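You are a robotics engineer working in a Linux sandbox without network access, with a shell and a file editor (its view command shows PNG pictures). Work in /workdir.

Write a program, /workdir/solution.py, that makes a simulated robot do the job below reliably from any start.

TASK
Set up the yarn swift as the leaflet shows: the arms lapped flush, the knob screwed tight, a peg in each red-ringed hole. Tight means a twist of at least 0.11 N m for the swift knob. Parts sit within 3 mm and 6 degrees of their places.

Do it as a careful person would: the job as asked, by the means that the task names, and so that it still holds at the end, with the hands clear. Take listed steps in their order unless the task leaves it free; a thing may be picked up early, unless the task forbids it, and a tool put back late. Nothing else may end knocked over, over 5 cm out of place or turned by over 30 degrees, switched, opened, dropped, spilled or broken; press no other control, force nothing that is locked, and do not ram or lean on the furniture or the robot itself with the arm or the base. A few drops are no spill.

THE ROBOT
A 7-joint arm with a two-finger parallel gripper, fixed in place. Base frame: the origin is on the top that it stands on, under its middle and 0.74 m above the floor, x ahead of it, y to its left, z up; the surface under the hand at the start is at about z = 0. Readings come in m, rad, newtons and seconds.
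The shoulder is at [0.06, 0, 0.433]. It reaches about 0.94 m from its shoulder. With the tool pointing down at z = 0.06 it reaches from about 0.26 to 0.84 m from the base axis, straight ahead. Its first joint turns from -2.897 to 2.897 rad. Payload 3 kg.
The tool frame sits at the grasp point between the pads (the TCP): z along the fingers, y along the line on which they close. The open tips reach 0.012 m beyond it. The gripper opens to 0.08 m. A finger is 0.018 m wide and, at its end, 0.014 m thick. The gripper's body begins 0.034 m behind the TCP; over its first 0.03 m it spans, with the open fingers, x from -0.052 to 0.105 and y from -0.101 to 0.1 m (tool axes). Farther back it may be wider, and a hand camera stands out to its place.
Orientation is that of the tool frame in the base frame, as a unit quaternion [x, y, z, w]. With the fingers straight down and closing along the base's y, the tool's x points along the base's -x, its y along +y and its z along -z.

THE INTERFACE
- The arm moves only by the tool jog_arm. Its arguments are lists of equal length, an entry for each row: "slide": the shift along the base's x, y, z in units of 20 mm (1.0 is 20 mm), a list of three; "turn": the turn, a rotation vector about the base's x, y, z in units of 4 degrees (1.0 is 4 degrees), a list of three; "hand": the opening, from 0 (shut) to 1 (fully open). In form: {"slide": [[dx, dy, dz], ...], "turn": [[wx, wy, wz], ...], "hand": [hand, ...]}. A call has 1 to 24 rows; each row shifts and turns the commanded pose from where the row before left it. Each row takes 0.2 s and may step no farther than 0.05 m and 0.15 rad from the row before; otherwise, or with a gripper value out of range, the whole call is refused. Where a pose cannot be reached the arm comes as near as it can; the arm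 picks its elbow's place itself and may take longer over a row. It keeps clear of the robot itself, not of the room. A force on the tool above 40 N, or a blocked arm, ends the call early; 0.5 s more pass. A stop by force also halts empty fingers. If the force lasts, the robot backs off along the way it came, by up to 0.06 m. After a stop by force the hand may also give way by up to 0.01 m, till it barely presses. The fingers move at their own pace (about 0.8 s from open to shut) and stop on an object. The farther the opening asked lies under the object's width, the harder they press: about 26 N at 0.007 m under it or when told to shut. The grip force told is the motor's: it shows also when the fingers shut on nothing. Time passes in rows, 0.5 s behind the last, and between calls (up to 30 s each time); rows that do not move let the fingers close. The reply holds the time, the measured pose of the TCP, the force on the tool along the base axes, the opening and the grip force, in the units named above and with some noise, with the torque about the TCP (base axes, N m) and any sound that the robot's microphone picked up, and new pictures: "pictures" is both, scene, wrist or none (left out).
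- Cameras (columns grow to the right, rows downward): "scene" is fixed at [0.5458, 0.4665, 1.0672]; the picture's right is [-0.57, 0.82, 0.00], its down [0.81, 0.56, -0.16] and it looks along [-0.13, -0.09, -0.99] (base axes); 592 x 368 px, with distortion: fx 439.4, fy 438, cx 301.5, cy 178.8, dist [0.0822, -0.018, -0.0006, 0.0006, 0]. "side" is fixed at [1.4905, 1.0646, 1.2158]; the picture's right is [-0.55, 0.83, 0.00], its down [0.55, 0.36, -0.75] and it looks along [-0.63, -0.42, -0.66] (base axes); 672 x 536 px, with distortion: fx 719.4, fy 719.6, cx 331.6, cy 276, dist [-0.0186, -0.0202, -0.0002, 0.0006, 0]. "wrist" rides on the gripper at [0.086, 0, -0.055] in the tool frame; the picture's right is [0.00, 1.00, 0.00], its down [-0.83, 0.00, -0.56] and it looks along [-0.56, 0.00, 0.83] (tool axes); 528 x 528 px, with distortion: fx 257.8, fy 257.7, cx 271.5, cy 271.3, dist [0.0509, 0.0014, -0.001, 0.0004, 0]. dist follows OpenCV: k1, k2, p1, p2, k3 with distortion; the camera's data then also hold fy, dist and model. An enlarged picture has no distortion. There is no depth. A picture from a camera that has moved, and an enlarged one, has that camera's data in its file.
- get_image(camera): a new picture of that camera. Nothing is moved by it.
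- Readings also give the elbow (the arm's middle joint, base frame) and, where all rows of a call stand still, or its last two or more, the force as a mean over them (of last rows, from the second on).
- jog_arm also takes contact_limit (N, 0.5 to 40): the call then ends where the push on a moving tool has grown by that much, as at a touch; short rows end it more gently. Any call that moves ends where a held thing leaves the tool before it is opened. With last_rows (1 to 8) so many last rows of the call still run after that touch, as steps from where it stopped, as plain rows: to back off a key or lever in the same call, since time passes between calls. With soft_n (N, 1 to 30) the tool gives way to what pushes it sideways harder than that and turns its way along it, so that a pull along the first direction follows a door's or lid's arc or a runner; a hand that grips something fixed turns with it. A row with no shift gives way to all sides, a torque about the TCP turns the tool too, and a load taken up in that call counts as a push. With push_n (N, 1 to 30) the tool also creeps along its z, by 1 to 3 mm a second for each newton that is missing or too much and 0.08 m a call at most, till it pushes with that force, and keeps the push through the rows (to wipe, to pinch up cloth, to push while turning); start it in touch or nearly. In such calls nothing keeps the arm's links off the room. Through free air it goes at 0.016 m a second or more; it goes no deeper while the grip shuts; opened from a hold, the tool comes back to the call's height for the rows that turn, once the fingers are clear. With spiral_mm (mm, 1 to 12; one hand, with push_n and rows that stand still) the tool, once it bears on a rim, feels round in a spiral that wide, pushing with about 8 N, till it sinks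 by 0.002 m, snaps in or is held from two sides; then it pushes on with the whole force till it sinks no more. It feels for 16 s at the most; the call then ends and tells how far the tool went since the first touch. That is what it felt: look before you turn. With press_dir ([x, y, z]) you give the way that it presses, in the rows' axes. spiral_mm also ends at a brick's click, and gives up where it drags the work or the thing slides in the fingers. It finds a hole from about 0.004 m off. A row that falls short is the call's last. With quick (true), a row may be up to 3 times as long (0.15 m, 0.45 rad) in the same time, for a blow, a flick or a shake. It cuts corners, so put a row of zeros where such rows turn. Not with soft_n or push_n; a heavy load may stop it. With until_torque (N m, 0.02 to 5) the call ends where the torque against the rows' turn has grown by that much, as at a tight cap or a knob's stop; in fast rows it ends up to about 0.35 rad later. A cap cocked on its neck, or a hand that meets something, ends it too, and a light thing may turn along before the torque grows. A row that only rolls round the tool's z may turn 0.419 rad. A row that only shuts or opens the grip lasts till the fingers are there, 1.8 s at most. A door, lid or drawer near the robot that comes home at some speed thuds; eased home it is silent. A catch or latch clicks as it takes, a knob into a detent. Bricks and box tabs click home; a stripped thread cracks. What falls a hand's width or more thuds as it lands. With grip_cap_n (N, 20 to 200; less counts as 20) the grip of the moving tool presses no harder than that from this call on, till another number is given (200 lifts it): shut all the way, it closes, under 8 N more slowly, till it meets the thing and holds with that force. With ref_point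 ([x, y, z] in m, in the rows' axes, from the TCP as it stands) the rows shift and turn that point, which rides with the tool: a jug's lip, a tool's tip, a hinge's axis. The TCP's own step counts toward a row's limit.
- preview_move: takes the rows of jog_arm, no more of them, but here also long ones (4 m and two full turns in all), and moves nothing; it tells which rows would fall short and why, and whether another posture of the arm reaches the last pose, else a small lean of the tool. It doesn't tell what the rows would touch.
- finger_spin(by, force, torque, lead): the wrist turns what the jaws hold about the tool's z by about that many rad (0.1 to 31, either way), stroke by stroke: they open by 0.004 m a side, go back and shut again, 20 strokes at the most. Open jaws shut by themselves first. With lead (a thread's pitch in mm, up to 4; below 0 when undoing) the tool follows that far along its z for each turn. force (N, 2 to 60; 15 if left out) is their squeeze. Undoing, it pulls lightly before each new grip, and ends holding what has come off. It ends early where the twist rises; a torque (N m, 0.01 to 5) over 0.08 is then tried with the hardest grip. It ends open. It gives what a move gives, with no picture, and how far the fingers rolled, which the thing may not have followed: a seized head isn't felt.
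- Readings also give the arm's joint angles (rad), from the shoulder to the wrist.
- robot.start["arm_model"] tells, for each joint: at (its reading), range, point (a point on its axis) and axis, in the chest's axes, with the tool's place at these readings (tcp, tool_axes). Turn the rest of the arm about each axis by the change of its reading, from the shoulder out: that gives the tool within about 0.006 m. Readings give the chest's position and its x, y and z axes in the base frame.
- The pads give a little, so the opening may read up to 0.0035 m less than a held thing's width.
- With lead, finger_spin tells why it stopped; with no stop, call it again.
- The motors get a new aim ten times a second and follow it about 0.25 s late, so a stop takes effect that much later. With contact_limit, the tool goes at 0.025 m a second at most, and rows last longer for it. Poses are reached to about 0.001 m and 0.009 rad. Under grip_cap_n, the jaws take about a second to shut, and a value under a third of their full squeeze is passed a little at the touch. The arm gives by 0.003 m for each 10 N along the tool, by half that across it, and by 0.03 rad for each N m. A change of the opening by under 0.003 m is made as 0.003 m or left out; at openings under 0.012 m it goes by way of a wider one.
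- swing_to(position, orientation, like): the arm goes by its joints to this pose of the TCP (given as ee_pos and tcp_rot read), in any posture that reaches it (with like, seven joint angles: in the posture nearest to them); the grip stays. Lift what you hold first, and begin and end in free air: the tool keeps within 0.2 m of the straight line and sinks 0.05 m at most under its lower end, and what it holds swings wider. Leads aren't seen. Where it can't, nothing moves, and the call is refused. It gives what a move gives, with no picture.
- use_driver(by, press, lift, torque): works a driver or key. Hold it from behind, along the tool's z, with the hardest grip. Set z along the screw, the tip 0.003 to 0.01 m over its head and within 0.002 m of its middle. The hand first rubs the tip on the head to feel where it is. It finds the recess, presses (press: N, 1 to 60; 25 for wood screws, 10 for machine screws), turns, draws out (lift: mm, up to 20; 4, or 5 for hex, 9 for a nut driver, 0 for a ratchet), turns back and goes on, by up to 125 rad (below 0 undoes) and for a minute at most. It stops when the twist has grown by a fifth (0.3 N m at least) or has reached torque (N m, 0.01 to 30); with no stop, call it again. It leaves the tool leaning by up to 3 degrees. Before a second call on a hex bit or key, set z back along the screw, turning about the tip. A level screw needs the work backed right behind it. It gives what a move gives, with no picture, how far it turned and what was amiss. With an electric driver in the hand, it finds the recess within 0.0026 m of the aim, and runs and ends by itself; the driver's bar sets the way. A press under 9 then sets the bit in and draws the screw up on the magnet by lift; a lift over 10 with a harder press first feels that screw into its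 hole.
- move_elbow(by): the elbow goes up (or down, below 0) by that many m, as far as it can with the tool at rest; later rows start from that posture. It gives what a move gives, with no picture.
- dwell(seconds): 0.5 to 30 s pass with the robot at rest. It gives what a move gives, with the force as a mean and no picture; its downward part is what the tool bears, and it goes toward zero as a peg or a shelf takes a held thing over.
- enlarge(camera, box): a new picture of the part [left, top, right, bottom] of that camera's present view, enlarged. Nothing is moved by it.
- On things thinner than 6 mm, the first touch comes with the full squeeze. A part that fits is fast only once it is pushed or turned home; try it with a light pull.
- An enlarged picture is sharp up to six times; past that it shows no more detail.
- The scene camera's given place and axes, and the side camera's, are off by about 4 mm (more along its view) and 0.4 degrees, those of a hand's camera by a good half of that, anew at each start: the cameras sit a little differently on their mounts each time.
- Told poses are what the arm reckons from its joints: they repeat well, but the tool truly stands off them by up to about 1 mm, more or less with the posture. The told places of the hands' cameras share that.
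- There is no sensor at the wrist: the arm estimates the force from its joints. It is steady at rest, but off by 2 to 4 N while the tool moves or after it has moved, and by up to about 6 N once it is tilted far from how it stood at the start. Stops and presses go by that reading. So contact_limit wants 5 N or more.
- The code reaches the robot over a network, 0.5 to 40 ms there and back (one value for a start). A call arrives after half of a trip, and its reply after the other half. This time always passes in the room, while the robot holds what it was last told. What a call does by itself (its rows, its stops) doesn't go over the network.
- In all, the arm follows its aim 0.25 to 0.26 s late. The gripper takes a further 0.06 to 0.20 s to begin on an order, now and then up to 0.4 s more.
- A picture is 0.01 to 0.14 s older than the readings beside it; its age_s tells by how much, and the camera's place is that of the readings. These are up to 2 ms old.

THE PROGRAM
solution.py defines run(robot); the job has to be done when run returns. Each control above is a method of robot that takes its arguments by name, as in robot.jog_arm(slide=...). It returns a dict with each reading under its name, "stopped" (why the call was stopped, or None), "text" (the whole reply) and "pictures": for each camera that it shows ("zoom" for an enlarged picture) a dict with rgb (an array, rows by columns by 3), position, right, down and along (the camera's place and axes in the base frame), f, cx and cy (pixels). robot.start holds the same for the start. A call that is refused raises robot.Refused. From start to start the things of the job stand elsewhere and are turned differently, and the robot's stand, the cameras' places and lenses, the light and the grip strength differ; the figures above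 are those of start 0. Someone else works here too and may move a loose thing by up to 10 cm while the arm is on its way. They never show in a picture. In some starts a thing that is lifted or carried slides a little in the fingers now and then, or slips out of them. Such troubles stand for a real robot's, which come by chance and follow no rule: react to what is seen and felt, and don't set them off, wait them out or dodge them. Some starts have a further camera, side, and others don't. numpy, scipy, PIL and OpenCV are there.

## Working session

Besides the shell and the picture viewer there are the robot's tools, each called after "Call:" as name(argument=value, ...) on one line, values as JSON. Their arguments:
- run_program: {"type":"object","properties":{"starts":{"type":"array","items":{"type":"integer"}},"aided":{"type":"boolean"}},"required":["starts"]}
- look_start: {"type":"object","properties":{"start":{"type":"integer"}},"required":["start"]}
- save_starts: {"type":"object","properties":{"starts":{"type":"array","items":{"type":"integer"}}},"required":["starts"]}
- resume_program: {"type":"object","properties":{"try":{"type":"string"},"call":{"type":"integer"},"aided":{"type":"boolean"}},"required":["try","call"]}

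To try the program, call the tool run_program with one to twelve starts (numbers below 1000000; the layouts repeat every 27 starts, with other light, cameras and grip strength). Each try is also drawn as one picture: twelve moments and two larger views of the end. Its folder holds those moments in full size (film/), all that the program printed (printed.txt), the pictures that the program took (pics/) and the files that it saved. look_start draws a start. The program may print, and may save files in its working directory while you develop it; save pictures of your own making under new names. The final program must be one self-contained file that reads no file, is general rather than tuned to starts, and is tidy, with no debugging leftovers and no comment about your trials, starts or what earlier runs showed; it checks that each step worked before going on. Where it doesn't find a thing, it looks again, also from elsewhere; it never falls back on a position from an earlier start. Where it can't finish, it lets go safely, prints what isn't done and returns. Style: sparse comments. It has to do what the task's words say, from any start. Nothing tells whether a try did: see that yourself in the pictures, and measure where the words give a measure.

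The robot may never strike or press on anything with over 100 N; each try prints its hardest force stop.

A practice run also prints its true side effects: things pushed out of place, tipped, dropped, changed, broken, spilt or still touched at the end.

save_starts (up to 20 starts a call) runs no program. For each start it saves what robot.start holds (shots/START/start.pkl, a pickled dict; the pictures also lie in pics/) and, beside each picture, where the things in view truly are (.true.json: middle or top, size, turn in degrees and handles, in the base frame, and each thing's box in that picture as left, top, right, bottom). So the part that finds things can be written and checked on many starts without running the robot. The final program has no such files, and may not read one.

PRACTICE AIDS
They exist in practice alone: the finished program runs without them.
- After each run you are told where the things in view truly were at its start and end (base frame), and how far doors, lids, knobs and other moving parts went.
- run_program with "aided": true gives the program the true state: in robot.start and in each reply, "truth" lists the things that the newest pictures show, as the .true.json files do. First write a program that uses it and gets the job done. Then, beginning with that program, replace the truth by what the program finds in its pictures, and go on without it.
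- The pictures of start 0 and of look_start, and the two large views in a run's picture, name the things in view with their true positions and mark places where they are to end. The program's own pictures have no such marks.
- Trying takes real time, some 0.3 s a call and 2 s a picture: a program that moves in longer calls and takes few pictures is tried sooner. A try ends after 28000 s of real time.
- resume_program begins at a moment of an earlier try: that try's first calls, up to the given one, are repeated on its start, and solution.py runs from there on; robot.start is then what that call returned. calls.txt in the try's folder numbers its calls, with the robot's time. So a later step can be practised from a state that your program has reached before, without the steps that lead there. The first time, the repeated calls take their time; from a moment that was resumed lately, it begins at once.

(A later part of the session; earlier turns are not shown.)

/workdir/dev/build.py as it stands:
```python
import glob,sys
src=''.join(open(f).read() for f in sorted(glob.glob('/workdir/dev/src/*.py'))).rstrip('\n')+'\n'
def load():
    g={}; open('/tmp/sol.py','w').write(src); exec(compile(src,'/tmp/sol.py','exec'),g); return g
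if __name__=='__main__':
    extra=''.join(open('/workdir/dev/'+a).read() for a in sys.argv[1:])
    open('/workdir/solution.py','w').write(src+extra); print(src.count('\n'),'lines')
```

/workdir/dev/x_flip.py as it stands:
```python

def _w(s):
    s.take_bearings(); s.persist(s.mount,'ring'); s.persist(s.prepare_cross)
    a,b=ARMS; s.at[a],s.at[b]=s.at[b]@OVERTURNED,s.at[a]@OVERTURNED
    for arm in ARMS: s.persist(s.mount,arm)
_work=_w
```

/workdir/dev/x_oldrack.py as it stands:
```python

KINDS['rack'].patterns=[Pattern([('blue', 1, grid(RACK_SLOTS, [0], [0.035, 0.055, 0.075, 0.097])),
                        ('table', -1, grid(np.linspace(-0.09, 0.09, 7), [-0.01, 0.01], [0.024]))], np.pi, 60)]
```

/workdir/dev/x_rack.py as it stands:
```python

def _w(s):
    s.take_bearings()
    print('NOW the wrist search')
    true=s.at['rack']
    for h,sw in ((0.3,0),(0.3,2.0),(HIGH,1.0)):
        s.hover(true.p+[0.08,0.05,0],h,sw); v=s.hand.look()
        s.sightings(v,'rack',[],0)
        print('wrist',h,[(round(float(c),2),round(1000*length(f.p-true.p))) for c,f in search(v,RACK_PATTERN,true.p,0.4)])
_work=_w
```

```bash
cd /workdir/runs; for s in 313 5 17 22; do echo == $s; grep -v "^ *>" 084_start$s/log.txt | cut -c1-220; done; cd ../dev; python3 build.py dbg.py x_rack.py x_oldrack.py
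```

```text
== 313
 survey[] #9 ->  
    foot [532. -84.   0.] y0.0 t[0. 0.]
    rack [380. 116.   0.] y135.0 t[0. 0.]
    peg 1 [427.7  68.3   9. ] y135.0 t[0. 0.]
    peg 2 [395.9 100.1   9. ] y135.0 t[0. 0.]
    peg 3 [364.1 131.9   9. ] y135.0 t[0. 0.]
    peg 4 [332.3 163.7   9. ] y135.0 t[0. 0.]
    lower arm [ 768. -392.    0.] y51.0 t[0. 0.]
    upper arm [ 736. -232.    0.] y27.0 t[0. 0.]
    knob [364. -16.   0.] y0.0 t[0. 0.]
    fixtures [(316, array([ 0.36, -0.34,  0.12]))] q[0.59, 0.43, 0.42, 0.38, 0.4]
 calibrate[] #39 ->  [ 2.3281 -2.2659 -1.6666] [-0.0016  0.0048  0.0026] [537.6 -81.9   0. ] y0.9 t[0. 0.] truth [0.538, -0.082, 0.041] y-157.0 t0 q[0.88]
  identify['ring'] #68 -> True [510.4  90.5   0. ] y-6.2 t[0. 0.] up [0. 0. 1.] truth [0.51, 0.091, 0.005] y142.0 t0 q0.95
take_bearings[] #68 ->  scene [ 3.4451 -0.4261  0.    ] rack [381.3 113.1   0. ] y134.7 t[0. 0.] q[]
NOW the wrist search
wrist 0.3 [(0.87, 0), (0.56, 51), (0.5, 45), (0.37, 93)]
wrist 0.3 [(0.96, 0), (0.59, 45), (0.5, 45), (0.34, 88)]
wrist 0.42 [(0.99, 0), (0.58, 48), (0.52, 45), (0.3, 91)]
calls 95 t 118.1 cpu 12
== 5
 survey[] #2 ->  
    foot [460. 248.   0.] y0.0 t[0. 0.]
    rack [144. 288.   0.] y3.0 t[0. 0.]
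    peg 1 [ 76.6 284.5   9. ] y3.0 t[0. 0.]
    peg 2 [121.5 286.8   9. ] y3.0 t[0. 0.]
    peg 3 [166.5 289.2   9. ] y3.0 t[0. 0.]
    peg 4 [211.4 291.5   9. ] y3.0 t[0. 0.]
    lower arm [812. 324.   0.] y84.0 t[0. 0.]
    upper arm [476. 456.   0.] y177.0 t[0. 0.]
    ring [176. 472.   0.] y0.0 t[0. 0.]
    knob [ 12. 448.   0.] y0.0 t[0. 0.]
    fixtures [(316, array([ 0.44, -0.01,  0.12]))] q[0.79, 0.5, 0.53, 0.42, 0.61]
 calibrate[] #33 ->  [-1.5255 -1.6303 -1.1158] [0.0006 0.005  0.0038] [456.2 256.7   0. ] y1.7 t[0. 0.] q[0.98]
take_bearings[] #40 ->  scene [-3.8133 10.2587  0.    ] rack [140.1 299.8   0. ] y-0.4 t[0. 0.] q[0.11, 0.11, 0.93, 0.11, 0.11, 0.93, 0.15, 0.13, 0.21]
NOW the wrist search
wrist 0.3 [(0.95, 6), (0.78, 40), (0.52, 48), (0.48, 427)]
wrist 0.3 [(0.78, 4), (0.55, 44), (0.52, 48), (0.31, 88)]
wrist 0.42 [(0.99, 0), (0.58, 44), (0.52, 44), (0.16, 88)]
calls 66 t 86.1 cpu 10
== 17
 survey[] #7 ->  
    foot [628.   0.   0.] y0.0 t[0. 0.]
    rack [380. 116.   0.] y135.0 t[0. 0.]
    peg 1 [427.7  68.3   9. ] y135.0 t[0. 0.]
    peg 2 [395.9 100.1   9. ] y135.0 t[0. 0.]
    peg 3 [364.1 131.9   9. ] y135.0 t[0. 0.]
    peg 4 [332.3 163.7   9. ] y135.0 t[0. 0.]
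    lower arm [ 788. -320.    0.] y27.0 t[0. 0.]
    upper arm [ 672. -184.    0.] y46.5 t[0. 0.]
    ring [524. 144.   0.] y0.0 t[0. 0.]
    knob [412. 220.   0.] y0.0 t[0. 0.]
    fixtures [(316, array([ 0.3 , -0.3 ,  0.12]))] q[0.98, 0.5, 0.98, 0.53, 0.58]
 calibrate[] #42 ->  [ 2.1259  0.9265 -0.8054] [0.     0.0004 0.0007] [631.4  -2.9   0. ] y-2.4 t[0. 0.] q[0.95]
take_bearings[] #50 ->  scene [ 2.7016 -2.8931  0.    ] rack [382.  113.1   0. ] y135.1 t[0. 0.] q[0.89, 0.14, 0.89, 0.89, 0.34, 0.35, 0.35, 0.16, 0.24]
NOW the wrist search
wrist 0.3 [(0.85, 4), (0.56, 46), (0.51, 45), (0.23, 91)]
wrist 0.3 [(0.91, 6), (0.55, 48), (0.51, 45), (0.48, 94)]
wrist 0.42 [(0.98, 0), (0.58, 45), (0.51, 45), (0.35, 88)]
calls 77 t 97.4 cpu 9
== 22
 survey[] #9 ->  
    foot [340. 252.   0.] y0.0 t[0. 0.]
    rack [148. 304.   0.] y0.0 t[0. 0.]
    peg 1 [ 80.5 304.    9. ] y0.0 t[0. 0.]
    peg 2 [125.5 304.    9. ] y0.0 t[0. 0.]
    peg 3 [170.5 304.    9. ] y0.0 t[0. 0.]
    peg 4 [215.5 304.    9. ] y0.0 t[0. 0.]
    lower arm [660. 312.   0.] y67.5 t[0. 0.]
    upper arm [796. 280.   0.] y91.5 t[0. 0.]
    ring [508. 284.   0.] y0.0 t[0. 0.]
    knob [392. 400.   0.] y0.0 t[0. 0.]
    fixtures [(316, array([ 0.45, -0.03,  0.12]))] q[1.0, 0.58, 0.65, 0.52, 0.69]
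 calibrate[] #40 ->  [ 1.5091 -1.3504 -1.3575] [-0.0011  0.0015  0.0001] [332.9 249.9   0. ] y0.3 t[0. 0.] truth [0.333, 0.249, 0.041] y135.0 t0 q[0.95]
take_bearings[] #46 ->  scene [-7.8971 -2.8036  0.    ] rack [139.3 300.5   0. ] y0.1 t[0. 0.] q[0.97, 0.97, 0.19, 0.97, 0.97, 0.12, 0.2, 0.11, 0.19]
NOW the wrist search
wrist 0.3 [(0.87, 4), (0.72, 40), (0.55, 44), (0.43, 432)]
wrist 0.3 [(1.0, 0), (0.59, 44), (0.57, 44), (0.44, 88)]
wrist 0.42 [(0.92, 4), (0.74, 44), (0.63, 48), (0.53, 88)]
calls 74 t 90.9 cpu 10
1854 lines
```

Call:
run_program(starts=[313], aided=true)

```text
start 313: the program ran to its end; ended at 280 s after 211 calls; force stops 0; side effects: none; picture: runs/085_start313/film.png
truly, at the start (base frame, m): swift foot middle [0.538, -0.082, 0.041], turned -157.0 degrees; thrust ring middle [0.51, 0.091, 0.005], turned 142.0 degrees; swift arm middle [0.739, -0.226, 0.009], turned -152.0 degrees; swift arm middle [0.774, -0.386, 0.009], turned -129.0 degrees; yarn peg middle [0.43, 0.065, 0.057], turned 135.0 degrees; yarn peg middle [0.398, 0.097, 0.057], turned 135.0 degrees; yarn peg middle [0.366, 0.129, 0.057], turned 135.0 degrees; yarn peg middle [0.334, 0.161, 0.057], turned 135.0 degrees; swift knob middle [0.371, -0.014, 0.014], turned 42.0 degrees; leaflet middle [0.378, -0.318, 0.133], turned 140.0 degrees
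truly, at the end (base frame, m): swift foot middle [0.538, -0.082, 0.041], turned -157.0 degrees; thrust ring middle [0.51, 0.091, 0.005], turned 142.0 degrees; swift arm middle [0.739, -0.226, 0.009], turned -152.0 degrees; swift arm middle [0.774, -0.386, 0.009], turned -129.0 degrees; yarn peg middle [0.43, 0.065, 0.057], turned 135.0 degrees; yarn peg middle [0.398, 0.097, 0.057], turned 135.0 degrees; yarn peg middle [0.366, 0.129, 0.057], turned 135.0 degrees; yarn peg middle [0.334, 0.161, 0.057], turned 135.0 degrees; swift knob middle [0.371, -0.014, 0.014], turned 42.0 degrees; lantern cane middle [0.254, 0.353, 0.047], turned 135.0 degrees; lantern cane middle [0.281, 0.38, 0.047], turned 135.0 degrees; lantern cane middle [0.227, 0.326, 0.047], turned 135.0 degrees; lantern cane middle [0.308, 0.407, 0.047], turned 135.0 degrees; lantern cane middle [0.2, 0.299, 0.047], turned 135.0 degrees; lantern cane middle [0.173, 0.272, 0.047], turned 135.0 degrees
```

```bash
cd /workdir/runs; for s in 313; do echo == $s; cat 085_start$s/log.txt | cut -c1-220; done; cd ../dev; python3 build.py dbg.py x_flip.py
```

```text
== 313
  > survey[] #0 t0
 survey[] #9 ->  
    foot [532. -84.   0.] y0.0 t[0. 0.]
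    rack [ 412. -696.    0.] y135.0 t[0. 0.]
    peg 1 [ 459.7 -743.7    9. ] y135.0 t[0. 0.]
    peg 2 [ 427.9 -711.9    9. ] y135.0 t[0. 0.]
    peg 3 [ 396.1 -680.1    9. ] y135.0 t[0. 0.]
    peg 4 [ 364.3 -648.3    9. ] y135.0 t[0. 0.]
    lower arm [ 768. -392.    0.] y51.0 t[0. 0.]
    upper arm [ 736. -232.    0.] y27.0 t[0. 0.]
    knob [364. -16.   0.] y0.0 t[0. 0.]
    fixtures [(316, array([ 0.36, -0.33,  0.12]))] q[0.58, 0.43, 0.42, 0.36, 0.36]
  > calibrate[] #9 t8.9
 calibrate[] #40 ->  [ 2.0176 -2.1729 -1.5447] [-0.001   0.0053  0.0031] [537.6 -82.2   0. ] y1.2 t[0. 0.] truth [0.538, -0.082, 0.041] y-157.0 t0 q[0.88]
 > find['rack'] #49 t62.6
 > find['rack'] #70 t91.2
 > find['rack'] #81 t106.6
 > find['rack'] #101 t132.9
 > find['rack'] #120 t158.9
 > find['rack'] #139 t185.0
 > find['ring'] #161 t214.8
  identify['ring'] #183 -> True [509.7  90.7   0. ] y3.9 t[0. 0.] up [0. 0. 1.] truth [0.51, 0.091, 0.005] y142.0 t0 q0.93
take_bearings[] #183 ->  scene [5.6327 1.7671 0.    ] rack [381.9 112.9   0. ] y134.7 t[0. 0.] q[]
NOW the wrist search
wrist 0.3 [(0.8, 6), (0.53, 43), (0.5, 46), (0.22, 260)]
wrist 0.3 [(0.94, 0), (0.59, 45), (0.5, 43), (0.34, 88)]
wrist 0.42 [(0.96, 0), (0.63, 45), (0.54, 88), (0.53, 43)]
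> stand_down[] #203 t270.1
calls 211 t 280.4 cpu 32
1854 lines
```

Call:
run_program(starts=[298,0,8,10,21,4], aided=true)

```text
start 298: the program ran to its end; ended at 558 s after 370 calls; force stops 0; side effects: none; picture: runs/086_start298/film.png
truly, at the start (base frame, m): swift foot middle [0.563, 0.069, 0.041], turned -87.0 degrees; thrust ring middle [0.653, 0.329, 0.005], turned 136.0 degrees; swift arm middle [0.346, -0.088, 0.009], turned 123.0 degrees; swift arm middle [0.265, -0.192, 0.009], turned 147.0 degrees; yarn peg middle [0.631, 0.207, 0.057], turned 45.0 degrees; yarn peg middle [0.663, 0.239, 0.057], turned 45.0 degrees; yarn peg middle [0.695, 0.27, 0.057], turned 45.0 degrees; yarn peg middle [0.727, 0.302, 0.057], turned 45.0 degrees; swift knob middle [0.717, 0.17, 0.014], turned 177.0 degrees; leaflet middle [0.294, 0.321, 0.133], turned 46.0 degrees; potted geranium middle [0.113, 0.608, 0.11], turned -45.0 degrees
truly, at the end (base frame, m): swift foot middle [0.563, 0.069, 0.041], turned -87.0 degrees; thrust ring middle [0.563, 0.069, 0.045], turned 146.0 degrees; swift arm middle [0.562, 0.069, 0.058], turned -45.0 degrees; swift arm middle [0.562, 0.069, 0.058], turned 45.0 degrees; yarn peg middle [0.631, 0.207, 0.057], turned 45.0 degrees; yarn peg middle [0.663, 0.239, 0.057], turned 45.0 degrees; yarn peg middle [0.695, 0.27, 0.057], turned 45.0 degrees; yarn peg middle [0.727, 0.302, 0.057], turned 45.0 degrees; swift knob middle [0.717, 0.17, 0.014], turned 177.0 degrees

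start 0: the program ran to its end; ended at 532 s after 294 calls; force stops 1, the hardest at 40 N; side effects: none; picture: runs/086_start0/film.png
truly, at the start (base frame, m): swift foot middle [0.271, 0.42, 0.041], turned -177.0 degrees; thrust ring middle [0.298, 0.211, 0.005], turned 130.0 degrees; swift arm middle [0.558, 0.277, 0.009], turned 110.0 degrees; swift arm middle [0.714, 0.339, 0.009], turned -76.0 degrees; yarn peg middle [0.207, 0.3, 0.057], turned -180.0 degrees; yarn peg middle [0.162, 0.3, 0.057], turned -180.0 degrees; yarn peg middle [0.117, 0.3, 0.057], turned -180.0 degrees; yarn peg middle [0.072, 0.3, 0.057], turned -180.0 degrees; swift knob middle [0.075, 0.481, 0.014], turned 54.0 degrees; lantern cane middle [-0.12, 0.417, 0.047], turned -180.0 degrees; lantern cane middle [-0.12, 0.379, 0.047], turned -180.0 degrees; lantern cane middle [-0.12, 0.455, 0.047], turned -180.0 degrees; lantern cane middle [-0.12, 0.341, 0.047], turned -180.0 degrees; lantern cane middle [-0.12, 0.303, 0.047], turned -180.0 degrees; lantern cane middle [-0.12, 0.265, 0.047], turned -180.0 degrees
truly, at the end (base frame, m): swift foot middle [0.271, 0.42, 0.041], turned -177.0 degrees; thrust ring middle [0.271, 0.42, 0.045], turned 158.0 degrees; swift arm middle [0.385, 0.277, 0.009], turned 10.0 degrees; swift arm middle [0.272, 0.42, 0.058], turned -139.0 degrees; yarn peg middle [0.341, 0.15, 0.009], turned 13.0 degrees; yarn peg middle [0.172, 0.291, 0.059], turned 166.0 degrees; yarn peg middle [0.114, 0.299, 0.058], turned -166.0 degrees; yarn peg middle [0.072, 0.3, 0.057], turned -180.0 degrees; swift knob middle [0.075, 0.481, 0.014], turned 54.0 degrees; leaflet middle [0.459, -0.046, 0.133], turned -179.0 degrees
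Mishap('the arm was stopped: stopped in row 4: the force on the tool passed its limit at 40 N (the readings are from after the stop); the commanded pose is now the measured one')

start 8: the program ran to its end; ended at 611 s after 351 calls; force stops 0; side effects: none; picture: runs/086_start8/film.png
truly, at the start (base frame, m): swift foot middle [0.414, -0.325, 0.041], turned 50.0 degrees; thrust ring middle [0.222, -0.241, 0.005], turned 48.0 degrees; swift arm middle [0.331, -0.572, 0.009], turned 17.0 degrees; swift arm middle [0.317, -0.696, 0.009], turned 175.0 degrees; yarn peg middle [0.3, -0.107, 0.057], turned 90.0 degrees; yarn peg middle [0.3, -0.062, 0.057], turned 90.0 degrees; yarn peg middle [0.3, -0.017, 0.057], turned 90.0 degrees; yarn peg middle [0.3, 0.028, 0.057], turned 90.0 degrees; swift knob middle [0.252, 0.082, 0.014], turned -42.0 degrees; lantern cane middle [0.455, 0.22, 0.047], turned 90.0 degrees; lantern cane middle [0.417, 0.22, 0.047], turned 90.0 degrees; lantern cane middle [0.379, 0.22, 0.047], turned 90.0 degrees; lantern cane middle [0.303, 0.22, 0.047], turned 90.0 degrees; lantern cane middle [0.265, 0.22, 0.047], turned 90.0 degrees; lantern ring middle [0.42, 0.35, 0.007], turned 90.0 degrees; knurled nut middle [0.28, 0.31, 0.009], turned 90.0 degrees
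truly, at the end (base frame, m): swift foot middle [0.414, -0.325, 0.041], turned 50.0 degrees; thrust ring middle [0.414, -0.325, 0.045], turned 36.0 degrees; swift arm middle [0.414, -0.326, 0.058], turned -98.0 degrees; swift arm middle [0.414, -0.326, 0.058], turned 172.0 degrees; yarn peg middle [0.3, -0.107, 0.057], turned 90.0 degrees; yarn peg middle [0.3, -0.062, 0.057], turned 90.0 degrees; yarn peg middle [0.3, -0.017, 0.057], turned 90.0 degrees; yarn peg middle [0.3, 0.028, 0.057], turned 90.0 degrees; swift knob middle [0.252, 0.082, 0.014], turned -42.0 degrees

start 10: the program ran to its end; ended at 450 s after 278 calls; force stops 0; side effects: none; picture: runs/086_start10/film.png
truly, at the start (base frame, m): 
truly, at the end (base frame, m): swift foot middle [0.384, 0.291, 0.041], turned 176.0 degrees; thrust ring middle [0.384, 0.292, 0.045], turned 50.0 degrees; swift arm middle [0.384, 0.291, 0.058], turned -120.0 degrees; swift arm middle [0.384, 0.291, 0.058], turned 150.0 degrees; yarn peg middle [0.35, 0.543, 0.057], turned 90.0 degrees; yarn peg middle [0.35, 0.588, 0.057], turned 90.0 degrees; yarn peg middle [0.35, 0.633, 0.057], turned 90.0 degrees; yarn peg middle [0.35, 0.678, 0.057], turned 90.0 degrees; swift knob middle [0.336, 0.784, 0.014], turned 149.0 degrees; leaflet middle [0.094, 0.381, 0.133], turned 94.0 degrees

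start 21: the program ran to its end; ended at 586 s after 355 calls; force stops 0; side effects: none; picture: runs/086_start21/film.png
truly, at the start (base frame, m): swift foot middle [0.469, -0.064, 0.041], turned -78.0 degrees; thrust ring middle [0.385, 0.188, 0.005], turned 23.0 degrees; swift arm middle [0.654, -0.19, 0.009], turned 33.0 degrees; swift arm middle [0.747, -0.37, 0.009], turned -141.0 degrees; yarn peg middle [0.359, 0.065, 0.057], turned 135.0 degrees; yarn peg middle [0.327, 0.097, 0.057], turned 135.0 degrees; yarn peg middle [0.295, 0.129, 0.057], turned 135.0 degrees; yarn peg middle [0.263, 0.161, 0.057], turned 135.0 degrees; swift knob middle [0.273, -0.031, 0.014], turned -99.0 degrees
truly, at the end (base frame, m): swift foot middle [0.469, -0.064, 0.041], turned -78.0 degrees; thrust ring middle [0.47, -0.063, 0.045], turned -17.0 degrees; swift arm middle [0.469, -0.063, 0.058], turned -83.0 degrees; swift arm middle [0.469, -0.064, 0.058], turned -173.0 degrees; yarn peg middle [0.359, 0.065, 0.057], turned 135.0 degrees; yarn peg middle [0.327, 0.097, 0.057], turned 135.0 degrees; yarn peg middle [0.295, 0.129, 0.057], turned 135.0 degrees; yarn peg middle [0.263, 0.161, 0.057], turned 135.0 degrees; swift knob middle [0.273, -0.031, 0.014], turned -99.0 degrees; leaflet middle [0.357, -0.354, 0.133], turned 128.0 degrees

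start 4: the program ran to its end; ended at 239 s after 148 calls; force stops 0; side effects: none; picture: runs/086_start4/film.png
truly, at the start (base frame, m): swift foot middle [0.359, 0.358, 0.041], turned -89.0 degrees; thrust ring middle [0.347, 0.195, 0.005], turned -3.0 degrees; swift arm middle [0.63, 0.322, 0.009], turned 63.0 degrees; swift arm middle [0.818, 0.332, 0.009], turned -83.0 degrees; yarn peg middle [0.207, 0.3, 0.057], turned 180.0 degrees; yarn peg middle [0.162, 0.3, 0.057], turned 180.0 degrees; yarn peg middle [0.117, 0.3, 0.057], turned 180.0 degrees; yarn peg middle [0.072, 0.3, 0.057], turned 180.0 degrees; swift knob middle [0.406, 0.501, 0.014], turned -88.0 degrees; lantern cane middle [-0.12, 0.455, 0.047], turned 180.0 degrees; lantern cane middle [-0.12, 0.417, 0.047], turned 180.0 degrees; lantern cane middle [-0.12, 0.379, 0.047], turned 180.0 degrees; lantern cane middle [-0.12, 0.341, 0.047], turned 180.0 degrees; lantern cane middle [-0.12, 0.303, 0.047], turned 180.0 degrees; lantern cane middle [-0.12, 0.265, 0.047], turned 180.0 degrees
truly, at the end (base frame, m): 
Trouble('there is no room to put the lower arm down')
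```

```bash
cd /workdir/runs; for s in 0 4; do echo == $s; sed -n '/prepare_cross/,$p' 086_start$s/log.txt | cut -c1-230; done
```

```text
== 0
> prepare_cross[] #76 t106.5
 > inspect['lower arm'] #76 t106.5
  locate['lower arm'] #85 -> True [557.9 276.    0. ] y110.1 t[0. 0.] truth [0.558, 0.277, 0.009] y110.0 t0 q[0.92, 0.92, 0.26, 0.18, 0.17, 0.8, 0.46] pose [ 0.5585  0.2752  0.17    3.6616 -0.0009] q3 0.052
 plan_cross[] #85 ->  15
> mount['lower arm'] #85 t116.0
 > overturn['lower arm'] #85 t116.0
  > inspect['lower arm'] #85 t116.0
   locate['lower arm'] #93 -> True [714.  338.7  18. ] y104.1 t[0. 0.] truth [0.714, 0.339, 0.009] y-76.0 t180 q[0.94, 0.21, 0.94, 0.13, 0.21, 0.86, 0.86] pose [0.7132 0.3396 0.1708 3.6699 0.0039] q3 -0.003
  > release[] #123 t226.1
  > inspect['lower arm'] #126 t230.8
   locate['lower arm'] #133 -> True [699.7 330.9   0. ] y-80.2 t[0. 0.] truth [0.7, 0.331, 0.009] y-80.0 t0 q[0.99, 0.99, 0.99, 0.21, 0.32, 0.99, 0.99] pose [ 0.6993  0.3254  0.1698  1.5722 -0.    ] q3 -0.009
 > pick['lower arm'] #133 t238.7
  plan lower arm 1.3 [0.694  0.3634 0.0143 1.7419 0.    ] cpu 1.0
  locate['lower arm'] #137 -> True [700.1 330.7   0. ] y-80.2 t[0. 0.] truth [0.7, 0.331, 0.009] y-80.0 t0 q[0.94, 0.94, 0.94, 0.94, 0.94, 0.96, 0.5] pose [0.6945 0.3635 0.1042 1.7393 0.002 ] q3 0.028
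  locate['lower arm'] #141 -> True [700.1 330.6   0. ] y-80.2 t[0. 0.] truth [0.7, 0.331, 0.009] y-80.0 t0 q[1.0, 1.0, 1.0, 1.0, 1.0, 0.99, 0.49] pose [ 0.6941  0.3629  0.0442  1.7393 -0.0028] q3 0.035
 > insert[] #146 t262.0
  measure_held[] #155 -> True [32.7  0.  14.6] up [ 0.3 -0. ] q[0.96] pose [0.3041 0.4285 0.1307 0.2586 0.0025] q3 0.007
  measure_held[] #159 -> True [32.7  0.1 14.6] up [ 0.3 -0.1] q[0.92] pose [0.3031 0.4274 0.11   0.2586 0.0034] q3 0.016
  measure_foot[] #160 -> True [271.3 419.6   0. ] y2.4 t[0. 0.] truth [0.271, 0.42, 0.041] y-177.0 t0 q[1.0]
   #164 t284.2 jog_arm [0.303, 0.4282, 0.0631] F [0.1, -1.4, 0.2] op 0.03 stopped in row 12: the force on the tool changed by as much as was asked; the commanded po []  
  > release[] #164 t284.2
 leave[] #170 ->  q[0.98] fit [271.1 419.3  49.2] y15.3 t[0.  0.2]
> mount['upper arm'] #170 t289.9
 > overturn['upper arm'] #170 t289.9
  > inspect['upper arm'] #170 t289.9
   locate['upper arm'] #179 -> True [557.8 276.4  18. ] y110.2 t[0. 0.] truth [0.558, 0.277, 0.009] y110.0 t0 q[0.9, 0.92, 0.91, 0.17, 0.17, 0.86, 0.86] pose [ 0.5579  0.2757  0.1706  0.5264 -0.0039] q3 0.002
 > pick['upper arm'] #179 t300.3
  plan upper arm 200.9 [0.5464 0.3074 0.0143 1.9228 0.    ] cpu 0.1
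  > inspect['upper arm'] #179 t300.3
   locate['upper arm'] #184 -> True [557.7 276.5  18. ] y110.2 t[0. 0.] truth [0.558, 0.277, 0.009] y110.0 t0 q[0.89, 0.89, 0.5, 0.18, 0.16, 0.85, 0.85] pose [0.5582 0.2772 0.1705 0.5264 0.0044] q3 0.0
  > spin_cross[] #184 t306.3
   plan upper arm 200.9 [0.5463 0.3075 0.0143 1.9229 0.    ] cpu 0.2
  plan upper arm 200.9 [0.5463 0.3075 0.0143 1.9229 0.    ] cpu 0.2
  locate['upper arm'] #192 -> True [557.9 276.5  18. ] y110.1 t[0. 0.] truth [0.558, 0.277, 0.009] y110.0 t0 q[0.98, 0.98, 0.98, 0.41, 0.3, 0.97, 0.47] pose [ 0.5464  0.3077  0.1042  1.9234 -0.0023] q3 0.03
  locate['upper arm'] #196 -> True [558.  276.3  18. ] y110.1 t[0. 0.] truth [0.558, 0.277, 0.009] y110.0 t0 q[0.99, 0.99, 0.99, 0.99, 0.99, 0.99, 0.42] pose [0.5463 0.3074 0.0432 1.9234 0.0018] q3 0.028
 > insert[] #201 t343.7
 > put_down[] #201 t343.7
   #208 t363.5 jog_arm [0.4331, 0.256, 0.0147] F [2.6, -0.9, -1.2] op 0.03 stopped in row 24: the force on the tool changed by as much as was asked; the commanded po []  
  > release[] #208 t363.5
  > find['upper arm'] #211 t368.2
   identify['upper arm'] #226 -> True [400.8 249.7  18. ] y-169.7 t[0. 0.] up [ 0.  0. -1.] truth [0.401, 0.25, 0.009] y10.0 t0 q0.97
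> mount['upper arm'] #226 t388.4
 > overturn['upper arm'] #226 t388.4
  > inspect['upper arm'] #226 t388.4
   locate['upper arm'] #230 -> True [400.6 249.7  18. ] y-169.7 t[0. 0.] truth [0.401, 0.25, 0.009] y10.0 t0 q[0.94, 0.94, 0.46, 0.23, 0.2, 0.81, 0.39] pose [ 0.4006  0.2495  0.1702  2.0926 -0.0025] q3 0.075
   #251 t455.2 jog_arm [0.5705, 0.2932, 0.2954] F [1.0, 1.4, -2.2] op 0.03 None ['out of reach, approached as far as the arm can: row 17 (row 17: joint 6 at its end (1 is at the shoulder); short by 0.00']  [-0.6, 0.717, 1.049, 2.5
Trying again: the arm could not follow its way
> find_swift[] #252 t457.3
   #258 t467.3 jog_arm [0.1609, 0.4891, 0.3562] F [0.6, -0.7, 0.0] op 0.03 stopped in row 4: the force on the tool passed its limit at 40 N (the readings are from af []  
~~~~~~~~^^^^^^
  File "solution.py", line 679, in follow
    if self.jog(rows[first:first + 24], **options):
       ~~~~~~~~^^^^^^^^^^^^^^^^^^^^^^^^^^^^^^^^^^^
  File "solution.py", line 639, in jog
    return self.note(reply, 'contact_limit' in options)
           ~~~~~~~~~^^^^^^^^^^^^^^^^^^^^^^^^^^^^^^^^^^^
  File "solution.py", line 629, in note
    raise Mishap(f'the arm was stopped: {reply["stopped"]}')
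<run_path>.Mishap: the arm was stopped: stopped in row 4: the force on the tool passed its limit at 40 N (the readings are from after the stop); the commanded pose is now the measured one

Not done: the arm was stopped: stopped in row 4: the force on the tool passed its limit at 40 N (the readings are from after the stop); the commanded pose is now the measured one. Not fitted: upper arm, knob, peg 1, peg 2, peg 3, 
> stand_down[] #260 t467.3
 > put_down[] #260 t467.3
   #267 t491.4 jog_arm [0.5431, 0.3047, 0.0184] F [0.7, -4.4, 0.5] op 0.03 stopped in row 24: the force on the tool changed by as much as was asked; the commanded po []  
  > release[] #267 t491.4
  > find['upper arm'] #270 t496.1
   identify['upper arm'] #286 -> True [384.8 276.2  18. ] y-170.0 t[0. 0.] up [ 0.  0. -1.] truth [0.385, 0.277, 0.009] y10.0 t0 q0.98
calls 290 t 532.2 cpu 104
== 4
> prepare_cross[] #77 t109.9
 > inspect['lower arm'] #77 t109.9
  locate['lower arm'] #85 -> True [630.4 322.2   0. ] y63.1 t[0. 0.] truth [0.63, 0.322, 0.009] y63.0 t0 q[0.98, 0.98, 0.98, 0.22, 0.19, 0.83, 0.4] pose [ 0.6335  0.3248  0.1701 -0.5239  0.0005] q3 0.009
 plan_cross[] #85 ->  45
> mount['lower arm'] #85 t117.0
 > overturn['lower arm'] #85 t117.0
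  > inspect['lower arm'] #85 t117.0
   locate['lower arm'] #92 -> True [818.1 331.4  18. ] y97.3 t[0. 0.] truth [0.818, 0.332, 0.009] y-83.0 t180 q[0.89, 0.89, 0.88, 0.23, 0.13, 0.84, 0.51] pose [ 0.7912  0.3192  0.1705 -0.522   0.0014] q3 -0.003
 > pick['lower arm'] #92 t139.2
  plan lower arm 1004.6 [0.8139 0.3642 0.0143 1.6986 0.    ] cpu 0.0
  > inspect['lower arm'] #92 t139.2
   locate['lower arm'] #96 -> True [818.1 331.3  18. ] y97.4 t[0. 0.] truth [0.818, 0.332, 0.009] y-83.0 t180 q[0.9, 0.9, 0.9, 0.22, 0.18, 0.82, 0.53] pose [ 0.7914  0.3199  0.17   -0.522   0.0015] q3 0.0
  > spin_cross[] #96 t143.7
  plan lower arm 1004.6 [0.8138 0.364  0.0143 1.6993 0.    ] cpu 0.0
  > drag['lower arm'] #96 t143.7
   #107 t170.0 jog_arm [0.821, 0.3321, 0.0318] F [0.4, 0.0, 2.4] op 0.0 stopped in row 6: the force on the tool changed by as much as was asked; the commanded pos []  
   > inspect['lower arm'] #110 t177.8
    locate['lower arm'] #114 -> True [785.2 271.7  18. ] y97.8 t[0. 0.] truth [0.785, 0.272, 0.009] y-82.0 t180 q[0.96, 0.25, 0.96, 0.17, 0.21, 0.87, 0.5] pose [ 0.7845  0.272   0.1701  3.6636 -0.0019] q3 0.15
  plan lower arm 201.4 [ 0.7897  0.239   0.0143 -1.435   0.    ] cpu 0.1
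  > inspect['lower arm'] #114 t181.6
   locate['lower arm'] #118 -> True [785.2 272.1  18. ] y97.8 t[0. 0.] truth [0.785, 0.272, 0.009] y-82.0 t180 q[0.94, 0.94, 0.94, 0.13, 0.15, 0.86, 0.48] pose [ 0.7853  0.2718  0.17    3.6636 -0.0019] q3 0.15
  > spin_cross[] #118 t186.1
  plan lower arm 201.4 [ 0.7897  0.2394  0.0143 -1.4352  0.    ] cpu 0.1
  locate['lower arm'] #130 -> True [785.  272.2  18. ] y97.8 t[0. 0.] truth [0.785, 0.272, 0.009] y-82.0 t180 q[0.99, 0.99, 0.99, 0.26, 0.39, 0.99, 0.99] pose [ 0.7895  0.2397  0.1043 -1.4335 -0.0002] q3 -0.026
  locate['lower arm'] #134 -> True [784.8 272.2  18. ] y97.8 t[0. 0.] truth [0.785, 0.272, 0.009] y-82.0 t180 q[0.99, 0.99, 0.98, 0.98, 0.98, 0.97, 0.97] pose [ 0.7894  0.2392  0.0439 -1.4335  0.0045] q3 -0.024
 > insert[] #139 t219.7
 > put_down[] #139 t219.7
, line 1745, in bring
    self.put_down()
    ~~~~~~~~~~~~~^^
  File "solution.py", line 1953, in new
    return old(s,*a)
  File "solution.py", line 1892, in new
    try: r=old(self,*a,**k)
           ~~~^^^^^^^^^^^^^
  File "solution.py", line 1610, in put_down
    choice = self.best_place(name, costs, poses,
                             lambda k: 0 if overturned else self.plan(bench.supposing({name: lying[k]}), name)[0])
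  File "solution.py", line 1589, in best_place
    raise Trouble(f'there is no room to put the {name} down')
<run_path>.Trouble: there is no room to put the lower arm down

Not done: there is no room to put the lower arm down. Not fitted: lower arm, upper arm, knob, peg 1, peg 2, peg 3, peg 4.
> stand_down[] #141 t219.7
 > put_down[] #141 t219.7
   #142 t228.6 jog_arm [0.7899, 0.2396, 0.0147] F [-0.4, 0.9, 2.0] op 0.03 stopped in row 24: the force on the tool changed by as much as was asked; the commanded po []  
calls 148 t 238.9 cpu 47
```

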